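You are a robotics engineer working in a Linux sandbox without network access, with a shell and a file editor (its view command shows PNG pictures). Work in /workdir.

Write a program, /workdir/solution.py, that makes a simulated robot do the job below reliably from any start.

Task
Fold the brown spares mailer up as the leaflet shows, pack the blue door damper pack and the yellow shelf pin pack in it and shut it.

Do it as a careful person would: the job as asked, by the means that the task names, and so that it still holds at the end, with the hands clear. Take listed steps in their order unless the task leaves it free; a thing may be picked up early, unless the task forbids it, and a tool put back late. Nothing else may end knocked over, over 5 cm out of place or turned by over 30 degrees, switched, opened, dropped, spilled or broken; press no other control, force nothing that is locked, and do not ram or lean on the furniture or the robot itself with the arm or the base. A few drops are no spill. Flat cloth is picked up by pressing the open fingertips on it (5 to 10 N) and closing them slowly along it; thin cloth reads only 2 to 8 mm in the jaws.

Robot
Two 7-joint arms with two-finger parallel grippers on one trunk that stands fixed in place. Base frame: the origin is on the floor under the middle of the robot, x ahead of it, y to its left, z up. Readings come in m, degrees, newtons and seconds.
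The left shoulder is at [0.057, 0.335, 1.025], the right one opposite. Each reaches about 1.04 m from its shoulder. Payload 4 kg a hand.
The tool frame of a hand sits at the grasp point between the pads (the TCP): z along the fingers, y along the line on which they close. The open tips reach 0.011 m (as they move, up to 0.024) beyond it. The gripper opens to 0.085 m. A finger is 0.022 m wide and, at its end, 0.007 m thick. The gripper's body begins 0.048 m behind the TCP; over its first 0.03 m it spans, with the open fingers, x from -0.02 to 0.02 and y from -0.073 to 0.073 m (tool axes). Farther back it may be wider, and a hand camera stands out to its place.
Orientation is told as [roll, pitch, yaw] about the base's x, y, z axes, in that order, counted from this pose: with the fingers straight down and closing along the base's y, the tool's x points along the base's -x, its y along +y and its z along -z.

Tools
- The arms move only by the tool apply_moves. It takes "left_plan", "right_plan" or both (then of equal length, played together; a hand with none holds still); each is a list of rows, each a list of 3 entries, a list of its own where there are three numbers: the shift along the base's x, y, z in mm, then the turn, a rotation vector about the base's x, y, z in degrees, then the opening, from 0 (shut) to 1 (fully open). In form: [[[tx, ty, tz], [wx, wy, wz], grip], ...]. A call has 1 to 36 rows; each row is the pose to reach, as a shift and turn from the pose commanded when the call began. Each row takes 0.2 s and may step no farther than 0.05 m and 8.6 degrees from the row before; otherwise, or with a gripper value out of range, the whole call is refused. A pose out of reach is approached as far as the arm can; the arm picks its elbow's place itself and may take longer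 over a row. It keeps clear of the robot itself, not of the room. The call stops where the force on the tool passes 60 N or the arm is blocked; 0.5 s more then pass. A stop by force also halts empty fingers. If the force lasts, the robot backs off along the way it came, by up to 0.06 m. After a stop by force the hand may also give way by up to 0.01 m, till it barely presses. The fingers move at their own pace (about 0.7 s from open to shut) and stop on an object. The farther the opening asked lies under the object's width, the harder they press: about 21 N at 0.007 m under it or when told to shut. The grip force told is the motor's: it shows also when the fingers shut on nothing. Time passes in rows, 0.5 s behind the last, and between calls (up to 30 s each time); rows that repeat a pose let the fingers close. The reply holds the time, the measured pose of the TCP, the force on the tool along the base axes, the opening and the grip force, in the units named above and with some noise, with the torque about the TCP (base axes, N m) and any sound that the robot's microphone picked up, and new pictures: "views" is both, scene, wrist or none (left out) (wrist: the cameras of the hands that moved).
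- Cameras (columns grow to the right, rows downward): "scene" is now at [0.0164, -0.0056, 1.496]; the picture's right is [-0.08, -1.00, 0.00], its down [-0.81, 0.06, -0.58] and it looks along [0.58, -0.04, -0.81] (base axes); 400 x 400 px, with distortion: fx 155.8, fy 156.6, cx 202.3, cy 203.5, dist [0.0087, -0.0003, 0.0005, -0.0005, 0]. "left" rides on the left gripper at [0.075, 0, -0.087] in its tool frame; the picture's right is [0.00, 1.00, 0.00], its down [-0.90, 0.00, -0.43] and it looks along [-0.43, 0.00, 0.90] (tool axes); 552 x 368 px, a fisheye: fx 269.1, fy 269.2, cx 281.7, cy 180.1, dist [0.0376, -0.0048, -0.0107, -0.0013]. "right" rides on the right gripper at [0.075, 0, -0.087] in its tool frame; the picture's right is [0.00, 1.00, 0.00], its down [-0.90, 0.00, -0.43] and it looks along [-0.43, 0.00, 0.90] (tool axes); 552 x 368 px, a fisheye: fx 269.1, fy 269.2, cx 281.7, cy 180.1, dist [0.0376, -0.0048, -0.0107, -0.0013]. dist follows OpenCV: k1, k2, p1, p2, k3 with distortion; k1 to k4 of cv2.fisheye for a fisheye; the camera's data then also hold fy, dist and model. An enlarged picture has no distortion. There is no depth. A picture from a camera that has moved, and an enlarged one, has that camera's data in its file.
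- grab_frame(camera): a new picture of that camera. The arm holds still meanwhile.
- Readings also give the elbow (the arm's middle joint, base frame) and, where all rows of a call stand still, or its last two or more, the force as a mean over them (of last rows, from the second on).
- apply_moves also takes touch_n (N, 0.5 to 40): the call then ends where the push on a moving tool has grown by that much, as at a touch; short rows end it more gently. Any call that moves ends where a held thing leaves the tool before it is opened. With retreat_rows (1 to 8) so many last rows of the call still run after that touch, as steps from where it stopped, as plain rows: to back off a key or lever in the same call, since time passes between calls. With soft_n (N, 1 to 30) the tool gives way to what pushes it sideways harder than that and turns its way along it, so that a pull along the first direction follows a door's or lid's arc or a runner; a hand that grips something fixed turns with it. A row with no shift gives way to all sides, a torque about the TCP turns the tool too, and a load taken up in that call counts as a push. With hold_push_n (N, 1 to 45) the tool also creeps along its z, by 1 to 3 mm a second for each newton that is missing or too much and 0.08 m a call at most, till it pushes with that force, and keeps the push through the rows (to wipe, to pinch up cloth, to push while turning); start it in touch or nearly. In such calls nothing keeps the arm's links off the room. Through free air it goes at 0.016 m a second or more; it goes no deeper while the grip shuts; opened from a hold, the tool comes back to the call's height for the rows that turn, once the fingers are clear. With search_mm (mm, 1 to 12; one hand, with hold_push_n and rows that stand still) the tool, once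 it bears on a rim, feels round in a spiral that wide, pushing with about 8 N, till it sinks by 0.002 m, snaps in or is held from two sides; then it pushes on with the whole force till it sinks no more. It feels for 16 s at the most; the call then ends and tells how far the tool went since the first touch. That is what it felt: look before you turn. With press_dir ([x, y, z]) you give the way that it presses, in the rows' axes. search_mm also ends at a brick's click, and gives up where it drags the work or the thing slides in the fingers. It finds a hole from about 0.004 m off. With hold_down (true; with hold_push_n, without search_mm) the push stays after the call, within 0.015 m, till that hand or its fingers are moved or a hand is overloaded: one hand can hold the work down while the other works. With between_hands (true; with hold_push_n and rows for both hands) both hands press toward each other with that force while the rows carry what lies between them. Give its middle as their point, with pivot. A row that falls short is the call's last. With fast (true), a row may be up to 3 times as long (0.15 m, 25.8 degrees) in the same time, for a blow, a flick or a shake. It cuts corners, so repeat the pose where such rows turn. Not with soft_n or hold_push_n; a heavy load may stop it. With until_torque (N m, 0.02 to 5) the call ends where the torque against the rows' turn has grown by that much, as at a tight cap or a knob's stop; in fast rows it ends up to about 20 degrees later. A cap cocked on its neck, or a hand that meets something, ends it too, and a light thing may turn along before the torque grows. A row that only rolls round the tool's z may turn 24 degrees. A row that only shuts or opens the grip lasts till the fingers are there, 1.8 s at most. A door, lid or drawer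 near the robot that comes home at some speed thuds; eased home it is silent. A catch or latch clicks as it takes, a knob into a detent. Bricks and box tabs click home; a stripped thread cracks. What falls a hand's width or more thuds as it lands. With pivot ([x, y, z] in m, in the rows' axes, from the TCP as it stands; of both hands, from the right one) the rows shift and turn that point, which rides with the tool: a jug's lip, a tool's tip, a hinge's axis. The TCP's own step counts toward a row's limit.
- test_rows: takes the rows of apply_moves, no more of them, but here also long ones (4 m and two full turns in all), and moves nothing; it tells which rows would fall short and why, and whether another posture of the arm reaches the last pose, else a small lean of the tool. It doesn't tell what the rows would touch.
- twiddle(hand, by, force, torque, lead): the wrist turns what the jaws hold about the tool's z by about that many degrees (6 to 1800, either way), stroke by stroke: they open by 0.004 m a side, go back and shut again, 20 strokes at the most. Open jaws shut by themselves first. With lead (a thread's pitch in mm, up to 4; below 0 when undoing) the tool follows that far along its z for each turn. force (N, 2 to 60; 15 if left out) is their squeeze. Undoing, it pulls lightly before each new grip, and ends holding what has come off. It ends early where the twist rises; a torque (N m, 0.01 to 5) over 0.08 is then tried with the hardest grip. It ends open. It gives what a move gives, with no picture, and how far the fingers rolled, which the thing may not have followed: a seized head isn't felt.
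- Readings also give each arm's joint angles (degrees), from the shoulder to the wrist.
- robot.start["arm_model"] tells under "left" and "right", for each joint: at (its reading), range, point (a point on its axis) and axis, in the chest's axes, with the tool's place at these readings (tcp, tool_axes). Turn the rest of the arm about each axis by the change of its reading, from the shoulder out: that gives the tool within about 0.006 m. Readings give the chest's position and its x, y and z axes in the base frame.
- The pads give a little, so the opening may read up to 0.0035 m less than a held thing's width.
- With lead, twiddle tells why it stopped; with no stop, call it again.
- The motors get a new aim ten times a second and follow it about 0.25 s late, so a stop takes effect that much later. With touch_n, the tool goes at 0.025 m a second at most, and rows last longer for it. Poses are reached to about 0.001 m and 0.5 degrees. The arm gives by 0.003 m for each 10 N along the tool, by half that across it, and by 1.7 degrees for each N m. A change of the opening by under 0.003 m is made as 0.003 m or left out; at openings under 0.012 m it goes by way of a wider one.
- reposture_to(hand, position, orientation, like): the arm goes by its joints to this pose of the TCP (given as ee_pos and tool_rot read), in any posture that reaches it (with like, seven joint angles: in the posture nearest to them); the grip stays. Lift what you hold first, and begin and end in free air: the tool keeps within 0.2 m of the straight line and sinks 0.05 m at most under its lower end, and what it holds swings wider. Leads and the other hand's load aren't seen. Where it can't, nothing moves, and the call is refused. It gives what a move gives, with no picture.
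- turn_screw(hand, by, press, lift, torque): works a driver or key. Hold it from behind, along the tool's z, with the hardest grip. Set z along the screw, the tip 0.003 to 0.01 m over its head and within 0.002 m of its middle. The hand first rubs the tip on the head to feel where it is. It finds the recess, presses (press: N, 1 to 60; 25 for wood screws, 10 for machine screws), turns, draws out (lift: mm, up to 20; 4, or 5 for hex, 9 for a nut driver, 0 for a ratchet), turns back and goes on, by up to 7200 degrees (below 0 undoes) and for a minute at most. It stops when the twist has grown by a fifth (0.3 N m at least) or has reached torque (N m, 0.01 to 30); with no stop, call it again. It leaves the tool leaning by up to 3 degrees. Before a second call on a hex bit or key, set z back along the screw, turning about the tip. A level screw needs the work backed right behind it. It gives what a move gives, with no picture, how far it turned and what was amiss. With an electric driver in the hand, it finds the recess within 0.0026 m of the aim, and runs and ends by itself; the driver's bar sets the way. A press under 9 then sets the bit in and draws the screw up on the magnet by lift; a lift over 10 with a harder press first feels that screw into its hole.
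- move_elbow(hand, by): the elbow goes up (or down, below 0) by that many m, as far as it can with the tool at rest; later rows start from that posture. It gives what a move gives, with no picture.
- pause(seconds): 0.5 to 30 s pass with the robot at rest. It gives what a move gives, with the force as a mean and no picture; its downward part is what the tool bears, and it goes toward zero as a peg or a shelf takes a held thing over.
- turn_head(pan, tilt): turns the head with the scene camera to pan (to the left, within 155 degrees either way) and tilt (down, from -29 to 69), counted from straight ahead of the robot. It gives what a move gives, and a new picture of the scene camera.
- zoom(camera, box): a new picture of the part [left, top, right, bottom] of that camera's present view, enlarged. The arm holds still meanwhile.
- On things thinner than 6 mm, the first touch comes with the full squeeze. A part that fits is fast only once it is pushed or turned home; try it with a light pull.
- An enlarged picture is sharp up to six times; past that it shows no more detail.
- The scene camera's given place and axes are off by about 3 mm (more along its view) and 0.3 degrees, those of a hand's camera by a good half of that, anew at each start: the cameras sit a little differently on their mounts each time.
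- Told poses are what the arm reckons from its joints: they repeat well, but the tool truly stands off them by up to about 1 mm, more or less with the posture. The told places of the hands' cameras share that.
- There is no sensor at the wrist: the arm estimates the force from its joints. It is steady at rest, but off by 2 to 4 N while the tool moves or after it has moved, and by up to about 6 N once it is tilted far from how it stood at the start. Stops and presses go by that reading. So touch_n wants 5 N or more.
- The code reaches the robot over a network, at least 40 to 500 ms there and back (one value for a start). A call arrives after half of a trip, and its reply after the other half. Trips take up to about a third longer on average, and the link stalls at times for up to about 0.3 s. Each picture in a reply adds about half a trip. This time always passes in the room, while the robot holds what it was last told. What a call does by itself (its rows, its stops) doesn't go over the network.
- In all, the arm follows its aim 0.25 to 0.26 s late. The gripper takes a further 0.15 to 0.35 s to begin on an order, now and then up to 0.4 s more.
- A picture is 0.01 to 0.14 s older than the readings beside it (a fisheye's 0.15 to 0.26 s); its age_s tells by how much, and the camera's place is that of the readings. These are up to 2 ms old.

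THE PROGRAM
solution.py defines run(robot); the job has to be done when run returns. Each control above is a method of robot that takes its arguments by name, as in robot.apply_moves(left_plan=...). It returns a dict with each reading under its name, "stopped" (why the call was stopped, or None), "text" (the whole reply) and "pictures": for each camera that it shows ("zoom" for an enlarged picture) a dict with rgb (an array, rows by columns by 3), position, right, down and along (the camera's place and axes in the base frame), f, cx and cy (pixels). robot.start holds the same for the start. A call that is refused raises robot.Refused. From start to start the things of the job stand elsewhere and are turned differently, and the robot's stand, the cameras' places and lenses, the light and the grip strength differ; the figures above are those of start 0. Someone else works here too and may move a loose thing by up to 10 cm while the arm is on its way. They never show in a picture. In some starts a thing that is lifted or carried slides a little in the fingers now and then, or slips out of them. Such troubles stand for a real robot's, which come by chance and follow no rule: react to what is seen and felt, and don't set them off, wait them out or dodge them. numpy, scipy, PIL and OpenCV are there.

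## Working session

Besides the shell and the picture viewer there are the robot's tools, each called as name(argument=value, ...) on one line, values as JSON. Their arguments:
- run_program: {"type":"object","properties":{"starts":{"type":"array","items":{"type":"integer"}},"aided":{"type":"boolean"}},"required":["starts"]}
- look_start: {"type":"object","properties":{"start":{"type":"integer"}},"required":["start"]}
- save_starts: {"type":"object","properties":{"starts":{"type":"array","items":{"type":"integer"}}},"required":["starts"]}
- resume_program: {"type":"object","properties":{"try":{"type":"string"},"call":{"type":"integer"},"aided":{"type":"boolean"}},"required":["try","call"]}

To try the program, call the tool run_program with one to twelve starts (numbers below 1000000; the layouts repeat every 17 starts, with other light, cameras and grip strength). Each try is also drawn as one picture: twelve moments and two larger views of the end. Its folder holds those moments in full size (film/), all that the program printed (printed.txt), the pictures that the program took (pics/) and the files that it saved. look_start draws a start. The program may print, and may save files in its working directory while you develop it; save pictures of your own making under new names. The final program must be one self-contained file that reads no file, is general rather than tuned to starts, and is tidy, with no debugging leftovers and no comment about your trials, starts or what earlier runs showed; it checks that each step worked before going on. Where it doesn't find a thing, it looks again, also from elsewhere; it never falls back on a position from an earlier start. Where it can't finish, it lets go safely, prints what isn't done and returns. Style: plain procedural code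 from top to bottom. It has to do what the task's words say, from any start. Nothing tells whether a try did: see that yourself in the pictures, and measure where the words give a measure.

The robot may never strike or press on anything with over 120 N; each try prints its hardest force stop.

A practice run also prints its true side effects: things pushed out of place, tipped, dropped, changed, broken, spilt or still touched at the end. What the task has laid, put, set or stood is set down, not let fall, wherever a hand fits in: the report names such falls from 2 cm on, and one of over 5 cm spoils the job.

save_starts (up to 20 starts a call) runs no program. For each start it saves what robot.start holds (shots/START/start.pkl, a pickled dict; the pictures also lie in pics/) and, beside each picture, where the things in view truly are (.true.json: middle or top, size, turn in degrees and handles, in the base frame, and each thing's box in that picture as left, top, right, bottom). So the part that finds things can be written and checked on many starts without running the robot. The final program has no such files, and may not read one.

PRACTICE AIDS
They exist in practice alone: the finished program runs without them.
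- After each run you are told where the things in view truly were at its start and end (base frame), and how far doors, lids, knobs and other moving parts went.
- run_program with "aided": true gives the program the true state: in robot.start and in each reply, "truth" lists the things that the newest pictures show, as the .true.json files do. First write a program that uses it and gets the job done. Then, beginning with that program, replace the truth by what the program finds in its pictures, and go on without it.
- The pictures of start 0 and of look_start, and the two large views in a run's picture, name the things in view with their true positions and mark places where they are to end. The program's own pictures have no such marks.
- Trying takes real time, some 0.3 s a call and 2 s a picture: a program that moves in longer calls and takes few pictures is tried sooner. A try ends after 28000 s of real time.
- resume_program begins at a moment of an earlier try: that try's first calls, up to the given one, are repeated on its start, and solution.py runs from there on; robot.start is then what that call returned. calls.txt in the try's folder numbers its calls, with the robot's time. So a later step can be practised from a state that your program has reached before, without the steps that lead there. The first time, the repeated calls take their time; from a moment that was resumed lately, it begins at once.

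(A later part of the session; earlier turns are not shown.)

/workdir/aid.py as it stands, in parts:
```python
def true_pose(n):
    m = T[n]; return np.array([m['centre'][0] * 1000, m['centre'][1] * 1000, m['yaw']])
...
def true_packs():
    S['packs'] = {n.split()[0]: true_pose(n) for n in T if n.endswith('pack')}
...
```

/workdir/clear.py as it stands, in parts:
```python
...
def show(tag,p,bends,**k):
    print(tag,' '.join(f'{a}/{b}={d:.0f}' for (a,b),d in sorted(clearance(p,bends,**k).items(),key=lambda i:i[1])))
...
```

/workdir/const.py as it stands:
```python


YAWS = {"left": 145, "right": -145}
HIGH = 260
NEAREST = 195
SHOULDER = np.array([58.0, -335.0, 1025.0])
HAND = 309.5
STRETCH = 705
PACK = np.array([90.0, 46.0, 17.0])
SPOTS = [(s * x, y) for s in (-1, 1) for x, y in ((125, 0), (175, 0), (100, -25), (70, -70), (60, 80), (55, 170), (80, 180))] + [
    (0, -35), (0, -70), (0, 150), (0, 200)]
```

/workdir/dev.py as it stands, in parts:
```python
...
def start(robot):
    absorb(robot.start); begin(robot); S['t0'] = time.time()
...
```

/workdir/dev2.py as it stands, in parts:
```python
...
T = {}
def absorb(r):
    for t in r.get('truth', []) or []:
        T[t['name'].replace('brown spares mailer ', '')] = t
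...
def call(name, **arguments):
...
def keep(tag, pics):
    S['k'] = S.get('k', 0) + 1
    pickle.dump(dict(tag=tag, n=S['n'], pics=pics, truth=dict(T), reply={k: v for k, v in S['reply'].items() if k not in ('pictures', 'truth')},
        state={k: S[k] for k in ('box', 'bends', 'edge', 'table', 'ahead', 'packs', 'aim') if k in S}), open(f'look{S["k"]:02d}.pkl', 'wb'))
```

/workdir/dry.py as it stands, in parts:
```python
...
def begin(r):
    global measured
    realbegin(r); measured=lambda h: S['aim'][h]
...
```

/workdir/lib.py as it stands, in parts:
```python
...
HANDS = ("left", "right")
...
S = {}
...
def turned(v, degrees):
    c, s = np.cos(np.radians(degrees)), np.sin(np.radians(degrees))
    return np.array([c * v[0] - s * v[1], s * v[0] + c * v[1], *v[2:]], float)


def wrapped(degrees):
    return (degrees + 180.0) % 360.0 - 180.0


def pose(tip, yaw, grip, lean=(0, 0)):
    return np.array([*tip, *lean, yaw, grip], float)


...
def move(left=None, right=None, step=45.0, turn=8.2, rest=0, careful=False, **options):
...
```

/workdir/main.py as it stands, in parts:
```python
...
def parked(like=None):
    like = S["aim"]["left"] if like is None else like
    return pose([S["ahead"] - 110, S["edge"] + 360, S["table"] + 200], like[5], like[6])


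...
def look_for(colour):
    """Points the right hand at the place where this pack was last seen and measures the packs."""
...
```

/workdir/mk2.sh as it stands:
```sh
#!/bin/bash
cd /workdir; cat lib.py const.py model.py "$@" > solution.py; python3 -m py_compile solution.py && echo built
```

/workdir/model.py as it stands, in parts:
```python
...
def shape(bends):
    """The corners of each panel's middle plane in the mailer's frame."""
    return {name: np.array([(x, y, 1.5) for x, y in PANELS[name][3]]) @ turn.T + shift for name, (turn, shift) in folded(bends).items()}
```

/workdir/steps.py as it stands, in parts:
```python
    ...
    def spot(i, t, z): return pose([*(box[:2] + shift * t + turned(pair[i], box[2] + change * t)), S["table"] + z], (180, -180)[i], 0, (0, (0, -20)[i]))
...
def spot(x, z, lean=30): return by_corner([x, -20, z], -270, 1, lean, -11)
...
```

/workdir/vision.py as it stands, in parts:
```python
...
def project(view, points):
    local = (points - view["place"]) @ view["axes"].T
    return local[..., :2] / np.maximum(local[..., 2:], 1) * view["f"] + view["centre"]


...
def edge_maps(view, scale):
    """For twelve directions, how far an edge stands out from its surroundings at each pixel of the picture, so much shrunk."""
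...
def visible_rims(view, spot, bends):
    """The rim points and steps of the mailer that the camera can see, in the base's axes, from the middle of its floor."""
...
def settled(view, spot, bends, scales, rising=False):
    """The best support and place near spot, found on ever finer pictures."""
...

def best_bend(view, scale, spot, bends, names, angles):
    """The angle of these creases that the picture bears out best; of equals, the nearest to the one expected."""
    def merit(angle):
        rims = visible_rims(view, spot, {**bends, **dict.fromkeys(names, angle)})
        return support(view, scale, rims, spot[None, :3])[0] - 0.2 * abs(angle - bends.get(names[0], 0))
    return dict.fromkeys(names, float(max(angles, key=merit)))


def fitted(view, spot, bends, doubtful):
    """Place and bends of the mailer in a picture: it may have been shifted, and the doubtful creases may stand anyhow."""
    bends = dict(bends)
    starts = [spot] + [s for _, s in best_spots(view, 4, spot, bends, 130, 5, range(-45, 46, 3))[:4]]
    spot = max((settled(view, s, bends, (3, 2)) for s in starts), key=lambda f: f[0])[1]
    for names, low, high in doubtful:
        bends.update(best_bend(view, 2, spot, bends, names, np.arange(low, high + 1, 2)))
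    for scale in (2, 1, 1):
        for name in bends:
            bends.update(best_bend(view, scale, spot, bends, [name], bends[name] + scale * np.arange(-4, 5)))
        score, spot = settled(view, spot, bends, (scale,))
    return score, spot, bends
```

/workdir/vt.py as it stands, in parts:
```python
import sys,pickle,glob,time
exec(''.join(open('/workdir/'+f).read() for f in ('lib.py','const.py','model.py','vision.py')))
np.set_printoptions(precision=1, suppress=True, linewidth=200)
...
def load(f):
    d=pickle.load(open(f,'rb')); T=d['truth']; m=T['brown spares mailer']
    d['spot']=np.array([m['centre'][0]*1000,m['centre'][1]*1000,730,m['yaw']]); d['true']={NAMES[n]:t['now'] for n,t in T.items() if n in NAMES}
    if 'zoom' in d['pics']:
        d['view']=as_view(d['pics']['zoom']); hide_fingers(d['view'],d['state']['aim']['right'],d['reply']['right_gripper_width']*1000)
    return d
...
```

```bash
cd /workdir && cat > vt2.py <<'E'
exec(open('/workdir/vt.py').read())
def nm(k): return k if isinstance(k,str) else ''.join(w[0] for w in k[0].split())+'%+d'%k[1]
RANGE={'front':(0,120),'back':(0,120),'front ear':(-70,120),'back ear':(-70,120),'wing':(0,120),'tuck':(0,120),'lid':(-20,92)}
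for run in sys.argv[1:]:
  fs=sorted(glob.glob(f'/workdir/runs/{run}/look*.pkl'))[1:]
  d=load(fs[0]); e=settled(d['view'],d['spot'],{},(3,2,1),True)[1]-d['spot']; off=-d['view']['axes']@e[:3]; last={}
  for f in fs:
    d=load(f); st=d['state']
    if 'look_for' in d['tag'] or not st['bends']: continue
    v=d['view']; v['place']+=off@v['axes']; t=time.time()
    B=dict(st['bends']); 
    if 'back' in B: B.setdefault('lid',-3)
    new=[k for k in st['bends'] if st['bends'][k]!=last.get(k)]; last=st['bends']
    dbt=[([k],*RANGE[k if isinstance(k,str) else k[0]]) for k in new if (k if isinstance(k,str) else k[0]) in RANGE]+[([k,('top',k[1]),('inner',k[1])],0,92) for k in new if k[0]=='outer']
    sc,sp,b=fitted(v,np.array([*st['box'][:2],730,st['box'][2]]),B,dbt); e=sp-d['spot']; e[3]=wrapped(e[3])
    r=visible_rims(v,sp,b); full=np.linalg.norm(r[:,1],axis=1).sum()
    print(run[-2:],f[-6:-4],d['tag'][:9],round(sc),'%.2f'%(sc/full),turned(e,-sp[3])[[0,1,3]],' '.join(f"{nm(k)}={b[k]:.0f}/{d['true'][k]:.0f}" for k in b if abs(b[k]-d['true'][k])>4),round(time.time()-t))
E
(python3 vt2.py 031_start17 031_start24 > /tmp/a.txt &  python3 vt2.py 031_start22 031_start23 >/tmp/b.txt; wait); cat /tmp/a.txt /tmp/b.txt
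```

```text
17 06 look 3292 1.10 [ 1.4  0.3 -0.2]  5
17 07 turn_to/l 2882 0.94 [-1.5  0.4  0.1]  3
17 08 look 2589 0.69 [-0.8 -1.1 -0.2] front=94/82 4
17 09 turn_to/l 2083 0.72 [-0.2 -1.4 -0.1] be+1=-54/-41 be-1=-33/-41 3
17 10 look 3472 0.98 [ 0.5 -0.1  0. ]  3
17 11 turn_to/l 2724 0.79 [-0.3  1.   0.4]  3
17 12 look 3297 0.87 [ 0.8  1.  -0.4] front=85/90 4
17 13 look 2960 0.85 [-0.1  0.7 -0.1] front=85/90 fe+1=81/90 be+1=94/90 4
17 14 turn_to/l 2674 0.78 [ 0.8 -1.  -0. ] fe+1=96/90 be+1=96/90 3
17 15 look 2705 0.78 [-0.9 -0.  -0.2] fe-1=97/90 be+1=95/90 be-1=97/90 4
17 16 look 2640 0.77 [-0.4  0.8 -0.1] fe+1=94/90 fe-1=96/90 be+1=94/90 be-1=96/90 4
17 17 turn_to/l 2456 0.68 [-0.4  2.5 -0.5] fe+1=100/90 fe-1=96/90 be+1=98/90 4
17 18 look 2667 0.75 [1.4 1.1 0. ] fe+1=96/90 fe-1=94/90 be+1=96/90 be-1=94/90 5
17 19 turn_to/l 2718 0.84 [0.1 0.5 0.4] fe+1=96/90 fe-1=96/90 be+1=83/90 be-1=96/90 4
17 20 look 2965 0.86 [-0.3  1.1 -0.5] fe+1=83/90 fe-1=96/90 be+1=96/90 be-1=96/90 i+1=98/87 4
17 23 look 3036 0.80 [ 1.7 -1.   0.3] fe+1=96/90 fe-1=96/90 be+1=95/90 be-1=96/90 5
17 26 look 916 0.22 [-27.7 -86.1 -25.9] front=82/91 fe+1=95/90 back=86/91 be+1=97/90 lid=-3/43 4
24 05 look 3393 1.14 [-1.  -1.5 -0.6]  2
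24 06 turn_to/l 2838 0.93 [ 0.5  0.5 -0.5]  2
24 07 look 2680 0.80 [ 0.4  0.2 -0.2] front=94/82 3
24 08 turn_to/l 2522 0.82 [-0.9  0.1  0. ] be+1=-59/-44 2
24 09 look 3277 1.03 [0.1 0.1 0.3]  4
24 10 turn_to/l 2519 0.74 [ 0.2 -0.5  0.1] be+1=-30/-44 be-1=92/5 lid=-1/-6 4
24 11 look 3113 0.83 [-0.4 -1.9 -0.5] front=85/90 be-1=94/5 3
24 12 look 2829 0.78 [ 0.  -1.4 -0.6] front=85/90 fe+1=78/90 be+1=96/90 be-1=91/5 t+1=89/85 i+1=90/95 3
24 13 turn_to/l 2424 0.67 [-0.2  1.   0. ] fe+1=96/90 be+1=96/90 be-1=98/4 t+1=89/85 i+1=90/95 4
22 08 look 3283 1.09 [0.9 1.  0.3]  3
22 09 turn_to/l 2949 0.96 [-1.2  0.1  0. ]  2
22 10 look 2498 0.75 [-0.4 -0.7 -0.5] front=94/82 lid=1/-4 4
22 11 turn_to/l 2630 0.71 [ 0.4 -0.9  0.4] back=104/94 be+1=-37/-43 be-1=-31/-43 4
22 12 look 3523 0.99 [-0.9 -0.9  0.3]  4
22 13 turn_to/l 2949 0.86 [-0.4  1.   0.4]  3
22 14 look 3517 0.90 [-0.   1.4 -0.3] front=84/90 4
22 15 look 3175 0.84 [-0.   1.2 -0.3] front=84/90 fe+1=78/90 be+1=96/90 5
22 16 turn_to/l 2506 0.69 [0.6 0.5 0.3] fe+1=97/90 be+1=96/90 3
22 17 look 2830 0.79 [ 0.9 -0.5 -0.2] fe+1=96/90 fe-1=94/90 be+1=96/90 be-1=94/90 3
22 18 look 3011 0.82 [ 0.5 -0.8 -0. ] fe+1=96/90 fe-1=94/90 be+1=96/90 be-1=95/90 4
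22 19 turn_to/l 2554 0.69 [-0.3 -0.4 -0.4] front=96/90 fe+1=104/90 be+1=99/90 be-1=98/90 4
22 20 look 2538 0.67 [-1.1 -0.1  0.2] front=83/90 fe+1=79/90 fe-1=78/90 be+1=96/90 be-1=96/90 4
22 21 turn_to/l 2755 0.72 [0.5 1.4 0.2] fe+1=96/90 be+1=97/90 t-1=95/90 3
22 22 look 2898 0.81 [ 0.3  1.4 -0.3] fe+1=96/90 fe-1=96/90 be+1=97/90 be-1=97/90 4
22 25 look 2909 0.76 [1.1 1.4 0.5] fe+1=96/90 fe-1=96/90 be+1=96/90 be-1=96/90 4
22 28 look 2431 0.67 [ 1.4 -1.1  0.4] front=86/90 fe+1=82/90 fe-1=81/90 be+1=96/90 be-1=79/90 t-1=99/90 5
22 29 look 2884 1.01 [ 2.1  0.7 -0.4] be-1=97/90 t-1=98/90 i-1=96/89 w-1=98/90 tuck=77/88 4
23 06 look 3158 1.06 [-0.1  1.5  0.4]  2
23 07 turn_to/l 3016 0.98 [-0.6 -1.7  0.1]  3
23 08 look 2612 0.78 [ 0.9 -1.6 -0.2] front=94/82 4
23 09 turn_to/l 1979 0.68 [ 0.8 -0.   0.5] be+1=-59/-44 3
23 10 look 3634 1.04 [-0.5  0.1  0.2]  4
23 11 turn_to/l 2904 0.86 [-2.1 -0.7  0.3]  3
23 12 look 3406 0.92 [-1.3  1.   0.2] front=84/90 5
23 13 look 3423 0.92 [-1.9  0.  -0.2] front=84/90 fe+1=78/90 be+1=96/90 4
23 14 turn_to/l 2611 0.78 [2.1 1.2 0.5] fe+1=96/90 be+1=96/90 3
23 15 look 2987 0.83 [-1.  -1.4 -0.2] fe+1=95/90 fe-1=96/90 be+1=96/90 be-1=96/90 t-1=89/83 i-1=90/96 3
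23 16 look 2929 0.82 [-1.   0.   0.5] fe+1=96/90 fe-1=96/90 be+1=96/90 be-1=96/90 t-1=89/83 i-1=90/96 3
23 17 turn_to/l 2615 0.78 [-0.9 -1.3 -0.1] front=96/90 fe+1=99/90 be+1=96/90 i+1=98/89 t-1=90/83 i-1=90/96 3
23 18 look 2749 0.75 [-1.4  0.1 -0.2] front=84/90 fe+1=78/90 fe-1=78/90 be+1=96/90 be-1=95/90 t-1=90/83 i-1=90/96 3
23 19 turn_to/l 2605 0.79 [-1.2 -2.3  0.1] be+1=83/90 be-1=96/90 t-1=88/83 i-1=90/96 3
23 20 look 3083 0.79 [-0.6 -0.4  0.1] fe+1=102/90 fe-1=95/90 be+1=97/90 be-1=97/90 t-1=89/84 i-1=90/96 3
23 24 look 2761 0.75 [-0.8  1.4 -0.4] front=84/90 fe+1=78/90 fe-1=82/90 be+1=96/90 be-1=95/90 3
23 27 look 2852 0.78 [-0.4  1.4  0.8] fe+1=96/90 fe-1=94/90 be+1=96/90 be-1=96/90 t-1=89/84 i-1=90/96 3
23 28 look 3069 1.06 [-0.6  0.2  0.3] fe+1=94/90 be+1=96/90 be-1=98/90 t-1=101/84 w-1=96/92 tuck=76/88 3
```

```bash
cd /workdir && python3 - <<'E'
s=open('vision.py').read()
a=s.index('def best_bend'); b=s.index('def fitted')
s=s[:a]+'''def coverage(view, scale, spot, bends):
    """The edge strength along all visible rims, each pixel taken once, less what a true rim must at least show."""
    maps = edge_maps(view, scale)
    rims = visible_rims(view, spot, bends)
    ends = np.stack([project(view, spot[:3] + rims[:, 0] + s * rims[:, 1]) for s in (-0.5, 0.5)], axis=1)
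    steps = ends[:, 1] - ends[:, 0]
    direction = np.round(np.degrees(np.arctan2(steps[:, 1], steps[:, 0])) / 15).astype(int) % 12
    canvas = np.zeros(maps.shape[1:], np.uint8)
    for d in np.unique(direction):
        cv2.polylines(canvas, np.int32(((ends[direction == d] + 0.5) / scale - 0.5) * 16), False, int(d) + 1, shift=4)
    canvas = cv2.dilate(canvas, np.ones((3, 3))) if scale == 1 else canvas
    v, u = np.nonzero(canvas * view["clear"][::scale, ::scale][:canvas.shape[0], :canvas.shape[1]])
    return (maps[canvas[v, u] - 1, v, u] - THR).sum() * (scale if scale > 1 else 0.5)


def best_bend(view, scale, spot, bends, names, angles):
    """The angle of these creases that the picture bears out best; of equals, the nearest to the one expected."""
    def merit(angle):
        return coverage(view, scale, spot, {**bends, **dict.fromkeys(names, angle)}) - 0.1 * abs(angle - bends.get(names[0], 0))
    return dict.fromkeys(names, float(max(angles, key=merit)))


THR = 0.35
'''+s[b:]
s=s.replace('''        for name in bends:
            bends.update''','''        for name in loose(bends):
            bends.update''')
s=s.replace("def fitted",'''def loose(bends):
    """The bent creases that no rolled side wall holds."""
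    rolled = [s for s in (1, -1) if bends.get(("inner", s), 0) > 80]
    held = [(name, s) for s in rolled for name in ("front ear", "back ear", "outer", "top", "inner")] + ["front", "back"] * len(rolled)
    return [name for name in bends if name not in held]


def fitted''')
s=s.replace("bends.update(best_bend(view, 2, spot, bends, names, np.arange(low, high + 1, 2)))","bends.update(best_bend(view, 1, spot, bends, names, np.arange(low, high + 1, 2)))")
s=s.replace("bends.update(best_bend(view, scale, spot, bends, [name], bends[name] + scale * np.arange(-4, 5)))","bends.update(best_bend(view, 1, spot, bends, [name], bends[name] + scale * np.arange(-4, 5)))")
s=s.replace("settled(view, s, bends, (3, 2)) for s","settled(view, s, bends, (3, 2, 1)) for s")
open('vision.py','w').write(s)
E
sed -i 's/^    print(run/    if d["tag"]=="look": print(run/; s/^    sc,sp,b=fitted/    if d["tag"]!="look": continue\n    sc,sp,b=fitted/' vt2.py
(python3 vt2.py 031_start17 031_start24 > /tmp/a.txt &  python3 vt2.py 031_start22 031_start23 >/tmp/b.txt; wait); cat /tmp/a.txt /tmp/b.txt
```

```text
17 06 look 3279 1.09 [ 1.9  0.7 -0.1]  3
17 08 look 2656 0.79 [-1.3 -0.2 -0.3] front=95/82 4
17 10 look 3388 0.96 [0.7 0.1 0. ]  4
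17 12 look 3453 0.92 [ 0.8  1.  -0.3]  4
17 13 look 3022 0.90 [0.2 0.8 0.1]  3
17 15 look 2503 0.74 [ 0.5  0.5 -0. ]  3
17 16 look 2412 0.70 [ 0.1  0.2 -0.3]  4
17 18 look 2587 0.75 [0.9 0.6 0.1]  4
17 20 look 2572 0.80 [-0.3  0.6 -0.5]  3
17 23 look 2435 0.70 [ 1.5 -0.5  0.3]  3
17 26 look 457 0.13 [-27.  -85.6 -26.1] tuck=38/50 lid=-9/43 3
24 05 look 3363 1.13 [-0.6 -1.5 -0.4]  3
24 07 look 2646 0.78 [ 0.1  0.7 -0.1] front=86/82 5
24 09 look 3108 0.97 [0.1 0.1 0.3]  5
24 11 look 3182 0.86 [-0.4 -2.4 -0.5] be-1=94/5 4
24 12 look 2773 0.79 [-0.4 -1.4 -0.6] be-1=93/5 t+1=90/85 i+1=90/95 4
22 08 look 3198 1.07 [0.8 1.  0.3]  3
22 10 look 2992 0.88 [-0.8 -1.1 -0.4] lid=1/-4 4
22 12 look 3500 1.01 [-0.9 -0.9  0.3]  5
22 14 look 3652 0.98 [-0.5  0.9 -0.3]  4
22 15 look 3216 0.91 [-0.   0.7 -0.3]  3
22 17 look 2413 0.77 [ 1.4 -0.5 -0.2]  3
22 18 look 2451 0.72 [ 0.5  0.1 -0.2]  4
22 20 look 2652 0.77 [-1.5  1.2  0.1]  4
22 22 look 2488 0.78 [ 0.3  1.4 -0.4]  4
22 25 look 2470 0.70 [1.1 1.4 0.5]  4
22 28 look 2457 0.69 [1.4 0.3 0.2]  4
22 29 look 2209 0.98 [ 1.7 -1.1 -0.3] tuck=80/88 5
23 06 look 3205 1.07 [-0.1  2.1  0.4]  3
23 08 look 2888 0.86 [ 0.4 -1.2 -0.3] front=95/82 5
23 10 look 3604 1.03 [-0.5  0.4  0.2]  5
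23 12 look 3589 0.98 [-1.8  0.5  0. ]  4
23 13 look 3171 0.96 [-1.9  0.5  0. ]  3
23 15 look 2735 0.81 [-1.   0.5 -0.2] t-1=90/83 i-1=90/96 2
23 16 look 2509 0.76 [-0.5  0.9  0.5] t-1=90/83 i-1=90/96 2
23 18 look 2749 0.82 [-1.4  0.5 -0.1] t-1=90/83 i-1=90/96 3
23 20 look 2654 0.82 [-0.6 -0.4  0.1] t-1=90/84 i-1=90/96 3
23 24 look 2506 0.74 [-0.7  1.4 -0.4] t-1=90/84 i-1=90/96 3
23 27 look 2597 0.75 [-0.8  1.8  0.6] t-1=90/84 i-1=90/96 3
23 28 look 2407 0.95 [-0.2 -0.3  0.4] t-1=90/84 i-1=90/96 tuck=78/88 3
```

```bash
cd /workdir && cat > e20.py <<'E'


def run(robot):
    begin(robot); absorb(robot.start)
    aims = S['aim']
    tops = {h: np.array([*aims[h][:2], max(aims[h][2], 1190), *aims[h][3:]]) for h in HANDS}
    move(left=[tops['left'], pose([330, 450, 1190], aims['left'][5], 0)], right=[tops['right'], pose([330, -450, 1190], -180, 0)])
    p = robot.start['pictures']['scene']; h = 0.62 * p['f']
    keep('head', dict(scene=call('zoom', camera='scene', box=[round(v) for v in (p['cx'] - h, p['cy'] - h, p['cx'] + h, p['cy'] + h)])['pictures']['zoom']))
    S.update(table=730, bends={}, edge=T['mailer leaflet']['centre'][1] * 1000 - 530, box=true_pose('brown spares mailer'), ahead=480); true_packs()
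    over = np.array([*parked()[:2], *S['aim']['left'][2:]])
    move(left=[over, parked()])
    for c in ('blue', 'yellow'): look_for(c)
def locate_packs(): keep('look_for', dict(zoom=call('zoom', camera='right', box=[141, 0, 421, 280])['pictures']['zoom']))
E
./mk2.sh main.py dev2.py aid.py e20.py
```

```text
built
```

run_program(starts=[0,1,2,3,4,6,7,8,9,10,11,12], aided=true)

```text
start 0: the program ran to its end; ended at 19 s after 8 calls; force stops 0; side effects: none; picture: runs/032_start0/film.png
truly, at the start (base frame, m): brown spares mailer middle [0.6, -0.11, 0.731], turned 71.0 degrees; blue door damper pack middle [0.825, -0.097, 0.738], turned 65.0 degrees; brown spares mailer inside top [0.596, -0.109, 0.733], turned 71.0 degrees; yellow shelf pin pack middle [0.783, 0.115, 0.738], turned -158.0 degrees; brown spares mailer left inner wall middle [0.538, -0.288, 0.731], turned to -0.0 degrees (shut 90.0, open 0.0); brown spares mailer left wall top middle [0.548, -0.257, 0.731], turned to -0.0 degrees (shut 90.0, open 0.0); brown spares mailer left outer wall middle [0.559, -0.226, 0.731], turned to -0.0 degrees (shut 90.0, open 0.0); brown spares mailer left front ear middle [0.642, -0.246, 0.731], turned to -0.0 degrees (shut 90.0, open 0.0); brown spares mailer left back ear middle [0.482, -0.19, 0.731], turned to 0.0 degrees (shut 90.0, open 0.0); brown spares mailer left lid wing middle [0.404, -0.151, 0.731], turned to 0.0 degrees (shut 90.0, open 0.0); brown spares mailer front wall middle [0.681, -0.138, 0.731], turned to 0.0 degrees (shut 90.0, open 0.0); brown spares mailer back wall middle [0.518, -0.082, 0.731], turned to -0.0 degrees (shut 90.0, open 0.0); mailer leaflet middle [0.539, 0.235, 0.987], turned 0.0 degrees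; brown spares mailer lid middle [0.439, -0.054, 0.731], turned to -0.0 degrees (shut 90.0, open 0.0)
truly, at the end (base frame, m): brown spares mailer middle [0.6, -0.11, 0.731], turned 71.0 degrees; blue door damper pack middle [0.825, -0.097, 0.738], turned 65.0 degrees; brown spares mailer inside top [0.596, -0.109, 0.733], turned 71.0 degrees; yellow shelf pin pack middle [0.783, 0.115, 0.738], turned -158.0 degrees; mailer leaflet middle [0.539, 0.235, 0.987], turned 0.0 degrees; brown spares mailer right outer wall middle [0.64, 0.006, 0.731], turned to -0.0 degrees (shut 90.0, open 0.0); brown spares mailer right back ear middle [0.558, 0.026, 0.731], turned to 0.0 degrees (shut 90.0, open 0.0); brown spares mailer right wall top middle [0.651, 0.037, 0.731], turned to 0.0 degrees (shut 90.0, open 0.0); brown spares mailer right inner wall middle [0.662, 0.068, 0.731], turned to 0.0 degrees (shut 90.0, open 0.0); brown spares mailer back wall middle [0.518, -0.082, 0.731], turned to -0.0 degrees (shut 90.0, open 0.0); brown spares mailer right front ear middle [0.718, -0.029, 0.731], turned to -0.0 degrees (shut 90.0, open 0.0); brown spares mailer right lid wing middle [0.472, 0.044, 0.731], turned to 0.0 degrees (shut 90.0, open 0.0); brown spares mailer front wall middle [0.681, -0.138, 0.731], turned to 0.0 degrees (shut 90.0, open 0.0); brown spares mailer lid middle [0.439, -0.054, 0.731], turned to -0.0 degrees (shut 90.0, open 0.0); brown spares mailer left back ear middle [0.482, -0.19, 0.731], turned to 0.0 degrees (shut 90.0, open 0.0); brown spares mailer left outer wall middle [0.559, -0.226, 0.731], turned to -0.0 degrees (shut 90.0, open 0.0)
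truly, parts that move: brown spares mailer left inner wall turns from 90 (shut) to 0 (open) degrees: -0 at the start, -0 to -0 on the way, -0 at the end; brown spares mailer left wall top turns from 90 (shut) to 0 (open) degrees: -0 at the start, -0 to -0 on the way, -0 at the end; brown spares mailer left outer wall turns from 90 (shut) to 0 (open) degrees: -0 at the start, -0 to -0 on the way, -0 at the end; brown spares mailer left front ear turns from 90 (shut) to 0 (open) degrees: -0 at the start, -0 to -0 on the way, -0 at the end; brown spares mailer left back ear turns from 90 (shut) to 0 (open) degrees: 0 at the start, 0 to 0 on the way, 0 at the end; brown spares mailer left lid wing turns from 90 (shut) to 0 (open) degrees: 0 at the start, 0 to 0 on the way, 0 at the end; brown spares mailer front wall turns from 90 (shut) to 0 (open) degrees: 0 at the start, 0 to 0 on the way, 0 at the end; brown spares mailer back wall turns from 90 (shut) to 0 (open) degrees: -0 at the start, -0 to -0 on the way, -0 at the end

start 1: the program ran to its end; ended at 19 s after 8 calls; force stops 0; side effects: none; picture: runs/032_start1/film.png
truly, at the start (base frame, m): brown spares mailer middle [0.53, 0.034, 0.731], turned -71.0 degrees; blue door damper pack middle [0.833, -0.117, 0.738], turned 18.0 degrees; brown spares mailer inside top [0.534, 0.035, 0.733], turned -71.0 degrees; yellow shelf pin pack middle [0.846, 0.063, 0.738], turned 117.0 degrees; mailer leaflet middle [0.55, 0.334, 0.987], turned 0.0 degrees; brown spares mailer right front ear middle [0.488, -0.103, 0.731], turned to -0.0 degrees (shut 90.0, open 0.0); brown spares mailer right inner wall middle [0.592, -0.144, 0.731], turned to 0.0 degrees (shut 90.0, open 0.0); brown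 spares mailer right wall top middle [0.582, -0.114, 0.731], turned to 0.0 degrees (shut 90.0, open 0.0); brown spares mailer right outer wall middle [0.571, -0.083, 0.731], turned to -0.0 degrees (shut 90.0, open 0.0); brown spares mailer left inner wall middle [0.469, 0.211, 0.731], turned to 0.0 degrees (shut 90.0, open 0.0); brown spares mailer left wall top middle [0.479, 0.181, 0.731], turned to 0.0 degrees (shut 90.0, open 0.0); brown spares mailer left outer wall middle [0.49, 0.15, 0.731], turned to -0.0 degrees (shut 90.0, open 0.0); brown spares mailer left back ear middle [0.573, 0.17, 0.731], turned to 0.0 degrees (shut 90.0, open 0.0); brown spares mailer left front ear middle [0.413, 0.114, 0.731], turned to -0.0 degrees (shut 90.0, open 0.0); brown spares mailer front wall middle [0.449, 0.005, 0.731], turned to 0.0 degrees (shut 90.0, open 0.0); brown spares mailer right back ear middle [0.648, -0.047, 0.731], turned to 0.0 degrees (shut 90.0, open 0.0)
truly, at the end (base frame, m): brown spares mailer middle [0.53, 0.034, 0.731], turned -71.0 degrees; blue door damper pack middle [0.833, -0.117, 0.738], turned 18.0 degrees; brown spares mailer inside top [0.534, 0.035, 0.733], turned -71.0 degrees; yellow shelf pin pack middle [0.846, 0.063, 0.738], turned 117.0 degrees; brown spares mailer left front ear middle [0.413, 0.114, 0.731], turned to -0.0 degrees (shut 90.0, open 0.0); mailer leaflet middle [0.55, 0.334, 0.987], turned 0.0 degrees; brown spares mailer left inner wall middle [0.469, 0.211, 0.731], turned to 0.0 degrees (shut 90.0, open 0.0); brown spares mailer left wall top middle [0.479, 0.181, 0.731], turned to 0.0 degrees (shut 90.0, open 0.0); brown spares mailer right back ear middle [0.648, -0.047, 0.731], turned to 0.0 degrees (shut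 90.0, open 0.0); brown spares mailer left outer wall middle [0.49, 0.15, 0.731], turned to -0.0 degrees (shut 90.0, open 0.0); brown spares mailer right outer wall middle [0.571, -0.083, 0.731], turned to -0.0 degrees (shut 90.0, open 0.0); brown spares mailer right wall top middle [0.582, -0.114, 0.731], turned to 0.0 degrees (shut 90.0, open 0.0); brown spares mailer right inner wall middle [0.592, -0.144, 0.731], turned to 0.0 degrees (shut 90.0, open 0.0); brown spares mailer back wall middle [0.612, 0.062, 0.731], turned to -0.0 degrees (shut 90.0, open 0.0); brown spares mailer right lid wing middle [0.726, -0.008, 0.731], turned to 0.0 degrees (shut 90.0, open 0.0); brown spares mailer front wall middle [0.449, 0.005, 0.731], turned to 0.0 degrees (shut 90.0, open 0.0)
truly, parts that move: brown spares mailer right front ear turns from 90 (shut) to 0 (open) degrees: -0 at the start, -0 to -0 on the way, -0 at the end; brown spares mailer right inner wall turns from 90 (shut) to 0 (open) degrees: 0 at the start, 0 to 0 on the way, 0 at the end; brown spares mailer right wall top turns from 90 (shut) to 0 (open) degrees: 0 at the start, 0 to 0 on the way, 0 at the end; brown spares mailer right outer wall turns from 90 (shut) to 0 (open) degrees: -0 at the start, -0 to -0 on the way, -0 at the end; brown spares mailer left inner wall turns from 90 (shut) to 0 (open) degrees: 0 at the start, 0 to 0 on the way, 0 at the end; brown spares mailer left wall top turns from 90 (shut) to 0 (open) degrees: 0 at the start, 0 to 0 on the way, 0 at the end; brown spares mailer left outer wall turns from 90 (shut) to 0 (open) degrees: -0 at the start, -0 to -0 on the way, -0 at the end; brown spares mailer left back ear turns from 90 (shut) to 0 (open) degrees: 0 at the start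, 0 to 0 on the way, 0 at the end

start 2: the program ran to its end; ended at 19 s after 8 calls; force stops 0; side effects: none; picture: runs/032_start2/film.png
truly, at the start (base frame, m): brown spares mailer middle [0.623, 0.029, 0.731], turned 96.0 degrees; blue door damper pack middle [0.779, -0.162, 0.738], turned 175.0 degrees; brown spares mailer inside top [0.619, 0.028, 0.733], turned 96.0 degrees; yellow shelf pin pack middle [0.853, 0.042, 0.738], turned -100.0 degrees; mailer leaflet middle [0.612, 0.286, 0.987], turned -1.0 degrees; brown spares mailer right back ear middle [0.527, 0.134, 0.731], turned to 0.0 degrees (shut 90.0, open 0.0); brown spares mailer left back ear middle [0.55, -0.094, 0.731], turned to 0.0 degrees (shut 90.0, open 0.0); brown spares mailer left lid wing middle [0.463, -0.092, 0.731], turned to 0.0 degrees (shut 90.0, open 0.0); brown spares mailer right wall top middle [0.607, 0.184, 0.731], turned to 0.0 degrees (shut 90.0, open 0.0); brown spares mailer right lid wing middle [0.442, 0.115, 0.731], turned to 0.0 degrees (shut 90.0, open 0.0); brown spares mailer right outer wall middle [0.61, 0.151, 0.731], turned to -0.0 degrees (shut 90.0, open 0.0); brown spares mailer right inner wall middle [0.604, 0.216, 0.731], turned to 0.0 degrees (shut 90.0, open 0.0); brown spares mailer left inner wall middle [0.642, -0.158, 0.731], turned to 0.0 degrees (shut 90.0, open 0.0); brown spares mailer left wall top middle [0.638, -0.126, 0.731], turned to 0.0 degrees (shut 90.0, open 0.0); brown spares mailer left outer wall middle [0.635, -0.094, 0.731], turned to -0.0 degrees (shut 90.0, open 0.0); brown spares mailer back wall middle [0.537, 0.02, 0.731], turned to -0.0 degrees (shut 90.0, open 0.0)
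truly, at the end (base frame, m): brown spares mailer middle [0.623, 0.029, 0.731], turned 96.0 degrees; blue door damper pack middle [0.779, -0.162, 0.738], turned 175.0 degrees; brown spares mailer inside top [0.619, 0.028, 0.733], turned 96.0 degrees; yellow shelf pin pack middle [0.853, 0.042, 0.738], turned -100.0 degrees; brown spares mailer right lid wing middle [0.442, 0.115, 0.731], turned to 0.0 degrees (shut 90.0, open 0.0); brown spares mailer tuck flap middle [0.373, 0.003, 0.731], turned to -0.0 degrees (shut 90.0, open 0.0); brown spares mailer left outer wall middle [0.635, -0.094, 0.731], turned to -0.0 degrees (shut 90.0, open 0.0); brown spares mailer left wall top middle [0.638, -0.126, 0.731], turned to 0.0 degrees (shut 90.0, open 0.0); brown spares mailer lid middle [0.453, 0.012, 0.731], turned to -0.0 degrees (shut 90.0, open 0.0); brown spares mailer left back ear middle [0.55, -0.094, 0.731], turned to 0.0 degrees (shut 90.0, open 0.0); brown spares mailer left front ear middle [0.718, -0.077, 0.731], turned to -0.0 degrees (shut 90.0, open 0.0); brown spares mailer left inner wall middle [0.642, -0.158, 0.731], turned to 0.0 degrees (shut 90.0, open 0.0); brown spares mailer right back ear middle [0.527, 0.134, 0.731], turned to 0.0 degrees (shut 90.0, open 0.0); brown spares mailer back wall middle [0.537, 0.02, 0.731], turned to -0.0 degrees (shut 90.0, open 0.0); brown spares mailer front wall middle [0.708, 0.037, 0.731], turned to 0.0 degrees (shut 90.0, open 0.0); mailer leaflet middle [0.612, 0.286, 0.987], turned -1.0 degrees
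truly, parts that move: brown spares mailer right back ear turns from 90 (shut) to 0 (open) degrees: 0 at the start, 0 to 0 on the way, 0 at the end; brown spares mailer left back ear turns from 90 (shut) to 0 (open) degrees: 0 at the start, 0 to 0 on the way, 0 at the end; brown spares mailer left lid wing turns from 90 (shut) to 0 (open) degrees: 0 at the start, 0 to 0 on the way, 0 at the end; brown spares mailer right wall top turns from 90 (shut) to 0 (open) degrees: 0 at the start, 0 to 0 on the way, 0 at the end; brown spares mailer right lid wing turns from 90 (shut) to 0 (open) degrees: 0 at the start, 0 to 0 on the way, 0 at the end; brown spares mailer right outer wall turns from 90 (shut) to 0 (open) degrees: -0 at the start, -0 to -0 on the way, -0 at the end; brown spares mailer right inner wall turns from 90 (shut) to 0 (open) degrees: 0 at the start, 0 to 0 on the way, 0 at the end; brown spares mailer left inner wall turns from 90 (shut) to 0 (open) degrees: 0 at the start, 0 to 0 on the way, 0 at the end

start 3: the program ran to its end; ended at 18 s after 8 calls; force stops 0; side effects: none; picture: runs/032_start3/film.png
truly, at the start (base frame, m): brown spares mailer middle [0.582, -0.048, 0.731], turned -16.0 degrees; blue door damper pack middle [0.83, 0.078, 0.738], turned -4.0 degrees; brown spares mailer inside top [0.583, -0.044, 0.733], turned -16.0 degrees; yellow shelf pin pack middle [0.82, -0.178, 0.738], turned 151.0 degrees; mailer leaflet middle [0.55, 0.234, 0.987], turned 0.0 degrees; brown spares mailer front wall middle [0.559, -0.13, 0.731], turned to 0.0 degrees (shut 90.0, open 0.0); brown spares mailer right front ear middle [0.67, -0.16, 0.731], turned to -0.0 degrees (shut 90.0, open 0.0); brown spares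 mailer left front ear middle [0.449, -0.099, 0.731], turned to -0.0 degrees (shut 90.0, open 0.0); brown spares mailer left back ear middle [0.494, 0.065, 0.731], turned to 0.0 degrees (shut 90.0, open 0.0); brown spares mailer right outer wall middle [0.701, -0.081, 0.731], turned to -0.0 degrees (shut 90.0, open 0.0); brown spares mailer left lid wing middle [0.528, 0.145, 0.731], turned to 0.0 degrees (shut 90.0, open 0.0); brown spares mailer right wall top middle [0.732, -0.09, 0.731], turned to 0.0 degrees (shut 90.0, open 0.0); brown spares mailer left inner wall middle [0.401, 0.003, 0.731], turned to 0.0 degrees (shut 90.0, open 0.0); brown spares mailer left wall top middle [0.432, -0.006, 0.731], turned to 0.0 degrees (shut 90.0, open 0.0); brown spares mailer left outer wall middle [0.464, -0.015, 0.731], turned to -0.0 degrees (shut 90.0, open 0.0); brown spares mailer right inner wall middle [0.763, -0.098, 0.731], turned to 0.0 degrees (shut 90.0, open 0.0)
truly, at the end (base frame, m): brown spares mailer middle [0.582, -0.048, 0.731], turned -16.0 degrees; blue door damper pack middle [0.83, 0.078, 0.738], turned -4.0 degrees; brown spares mailer inside top [0.583, -0.044, 0.733], turned -16.0 degrees; yellow shelf pin pack middle [0.82, -0.178, 0.738], turned 151.0 degrees; brown spares mailer left inner wall middle [0.401, 0.003, 0.731], turned to 0.0 degrees (shut 90.0, open 0.0); mailer leaflet middle [0.55, 0.234, 0.987], turned 0.0 degrees; brown spares mailer left wall top middle [0.432, -0.006, 0.731], turned to 0.0 degrees (shut 90.0, open 0.0); brown spares mailer left outer wall middle [0.464, -0.015, 0.731], turned to -0.0 degrees (shut 90.0, open 0.0); brown spares mailer left back ear middle [0.494, 0.065, 0.731], turned to 0.0 degrees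 (shut 90.0, open 0.0); brown spares mailer right front ear middle [0.67, -0.16, 0.731], turned to -0.0 degrees (shut 90.0, open 0.0); brown spares mailer right outer wall middle [0.701, -0.081, 0.731], turned to -0.0 degrees (shut 90.0, open 0.0); brown spares mailer right wall top middle [0.732, -0.09, 0.731], turned to 0.0 degrees (shut 90.0, open 0.0); brown spares mailer left lid wing middle [0.528, 0.145, 0.731], turned to 0.0 degrees (shut 90.0, open 0.0); brown spares mailer left front ear middle [0.449, -0.099, 0.731], turned to -0.0 degrees (shut 90.0, open 0.0); brown spares mailer right inner wall middle [0.763, -0.098, 0.731], turned to 0.0 degrees (shut 90.0, open 0.0); brown spares mailer front wall middle [0.559, -0.13, 0.731], turned to 0.0 degrees (shut 90.0, open 0.0)
truly, parts that move: brown spares mailer front wall turns from 90 (shut) to 0 (open) degrees: 0 at the start, 0 to 0 on the way, 0 at the end; brown spares mailer right front ear turns from 90 (shut) to 0 (open) degrees: -0 at the start, -0 to -0 on the way, -0 at the end; brown spares mailer left front ear turns from 90 (shut) to 0 (open) degrees: -0 at the start, -0 to -0 on the way, -0 at the end; brown spares mailer left back ear turns from 90 (shut) to 0 (open) degrees: 0 at the start, 0 to 0 on the way, 0 at the end; brown spares mailer right outer wall turns from 90 (shut) to 0 (open) degrees: -0 at the start, -0 to -0 on the way, -0 at the end; brown spares mailer left lid wing turns from 90 (shut) to 0 (open) degrees: 0 at the start, 0 to 0 on the way, 0 at the end; brown spares mailer right wall top turns from 90 (shut) to 0 (open) degrees: 0 at the start, 0 to 0 on the way, 0 at the end; brown spares mailer left inner wall turns from 90 (shut) to 0 (open) degrees: 0 at the start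, 0 to 0 on the way, 0 at the end

start 4: the program ran to its end; ended at 18 s after 8 calls; force stops 0; side effects: none; picture: runs/032_start4/film.png
truly, at the start (base frame, m): brown spares mailer middle [0.504, -0.046, 0.731], turned 13.0 degrees; blue door damper pack middle [0.808, -0.115, 0.738], turned 9.0 degrees; brown spares mailer inside top [0.503, -0.042, 0.733], turned 13.0 degrees; yellow shelf pin pack middle [0.727, 0.12, 0.738], turned 38.0 degrees; mailer leaflet middle [0.55, 0.334, 0.987], turned 0.0 degrees; brown spares mailer front wall middle [0.524, -0.129, 0.731], turned to 0.0 degrees (shut 90.0, open 0.0); brown spares mailer left front ear middle [0.412, -0.155, 0.731], turned to -0.0 degrees (shut 90.0, open 0.0); brown spares mailer lid middle [0.465, 0.12, 0.731], turned to -0.0 degrees (shut 90.0, open 0.0); brown spares mailer tuck flap middle [0.447, 0.199, 0.731], turned to -0.0 degrees (shut 90.0, open 0.0); brown spares mailer left lid wing middle [0.364, 0.097, 0.731], turned to 0.0 degrees (shut 90.0, open 0.0); brown spares mailer right front ear middle [0.635, -0.102, 0.731], turned to -0.0 degrees (shut 90.0, open 0.0); brown spares mailer back wall middle [0.484, 0.038, 0.731], turned to -0.0 degrees (shut 90.0, open 0.0); brown spares mailer right lid wing middle [0.566, 0.145, 0.731], turned to 0.0 degrees (shut 90.0, open 0.0); brown spares mailer left back ear middle [0.373, 0.01, 0.731], turned to 0.0 degrees (shut 90.0, open 0.0); brown spares mailer left outer wall middle [0.385, -0.074, 0.731], turned to -0.0 degrees (shut 90.0, open 0.0); brown spares mailer left wall top middle [0.353, -0.082, 0.731], turned to 0.0 degrees (shut 90.0, open 0.0)
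truly, at the end (base frame, m): brown spares mailer middle [0.504, -0.046, 0.731], turned 13.0 degrees; blue door damper pack middle [0.808, -0.115, 0.738], turned 9.0 degrees; brown spares mailer inside top [0.503, -0.042, 0.733], turned 13.0 degrees; yellow shelf pin pack middle [0.727, 0.12, 0.738], turned 38.0 degrees; brown spares mailer left lid wing middle [0.364, 0.097, 0.731], turned to 0.0 degrees (shut 90.0, open 0.0); brown spares mailer tuck flap middle [0.447, 0.199, 0.731], turned to -0.0 degrees (shut 90.0, open 0.0); mailer leaflet middle [0.55, 0.334, 0.987], turned 0.0 degrees; brown spares mailer lid middle [0.465, 0.12, 0.731], turned to -0.0 degrees (shut 90.0, open 0.0); brown spares mailer right back ear middle [0.597, 0.063, 0.731], turned to 0.0 degrees (shut 90.0, open 0.0); brown spares mailer right outer wall middle [0.624, -0.017, 0.731], turned to -0.0 degrees (shut 90.0, open 0.0); brown spares mailer right wall top middle [0.656, -0.01, 0.731], turned to 0.0 degrees (shut 90.0, open 0.0); brown spares mailer left back ear middle [0.373, 0.01, 0.731], turned to 0.0 degrees (shut 90.0, open 0.0); brown spares mailer back wall middle [0.484, 0.038, 0.731], turned to -0.0 degrees (shut 90.0, open 0.0); brown spares mailer right inner wall middle [0.687, -0.002, 0.731], turned to 0.0 degrees (shut 90.0, open 0.0); brown spares mailer right lid wing middle [0.566, 0.145, 0.731], turned to 0.0 degrees (shut 90.0, open 0.0); brown spares mailer right front ear middle [0.635, -0.102, 0.731], turned to -0.0 degrees (shut 90.0, open 0.0)
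truly, parts that move: brown spares mailer front wall turns from 90 (shut) to 0 (open) degrees: 0 at the start, 0 to 0 on the way, 0 at the end; brown spares mailer left front ear turns from 90 (shut) to 0 (open) degrees: -0 at the start, -0 to -0 on the way, -0 at the end; brown spares mailer lid turns from 90 (shut) to 0 (open) degrees: -0 at the start, -0 to -0 on the way, -0 at the end; brown spares mailer tuck flap turns from 90 (shut) to 0 (open) degrees: -0 at the start, -0 to -0 on the way, -0 at the end; brown spares mailer left lid wing turns from 90 (shut) to 0 (open) degrees: 0 at the start, 0 to 0 on the way, 0 at the end; brown spares mailer right front ear turns from 90 (shut) to 0 (open) degrees: -0 at the start, -0 to -0 on the way, -0 at the end; brown spares mailer back wall turns from 90 (shut) to 0 (open) degrees: -0 at the start, -0 to -0 on the way, -0 at the end; brown spares mailer right lid wing turns from 90 (shut) to 0 (open) degrees: 0 at the start, 0 to 0 on the way, 0 at the end

start 6: the program ran to its end; ended at 20 s after 8 calls; force stops 0; side effects: none; picture: runs/032_start6/film.png
truly, at the start (base frame, m): brown spares mailer middle [0.524, -0.053, 0.731], turned -95.0 degrees; blue door damper pack middle [0.915, 0.051, 0.738], turned 126.0 degrees; brown spares mailer inside top [0.527, -0.053, 0.733], turned -95.0 degrees; yellow shelf pin pack middle [0.811, 0.151, 0.738], turned -5.0 degrees; brown spares mailer right inner wall middle [0.509, -0.24, 0.731], turned to -0.0 degrees (shut 90.0, open 0.0); mailer leaflet middle [0.65, 0.284, 0.987], turned 0.0 degrees; brown spares mailer right wall top middle [0.511, -0.208, 0.731], turned to -0.0 degrees (shut 90.0, open 0.0); brown spares mailer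 right outer wall middle [0.514, -0.175, 0.731], turned to -0.0 degrees (shut 90.0, open 0.0); brown spares mailer right back ear middle [0.599, -0.174, 0.731], turned to 0.0 degrees (shut 90.0, open 0.0); brown spares mailer right front ear middle [0.43, -0.161, 0.731], turned to -0.0 degrees (shut 90.0, open 0.0); brown spares mailer left front ear middle [0.448, 0.068, 0.731], turned to -0.0 degrees (shut 90.0, open 0.0); brown spares mailer left inner wall middle [0.538, 0.135, 0.731], turned to 0.0 degrees (shut 90.0, open 0.0); brown spares mailer left wall top middle [0.536, 0.103, 0.731], turned to 0.0 degrees (shut 90.0, open 0.0); brown spares mailer right lid wing middle [0.686, -0.17, 0.731], turned to 0.0 degrees (shut 90.0, open 0.0); brown spares mailer left outer wall middle [0.533, 0.07, 0.731], turned to -0.0 degrees (shut 90.0, open 0.0); brown spares mailer back wall middle [0.609, -0.06, 0.731], turned to -0.0 degrees (shut 90.0, open 0.0)
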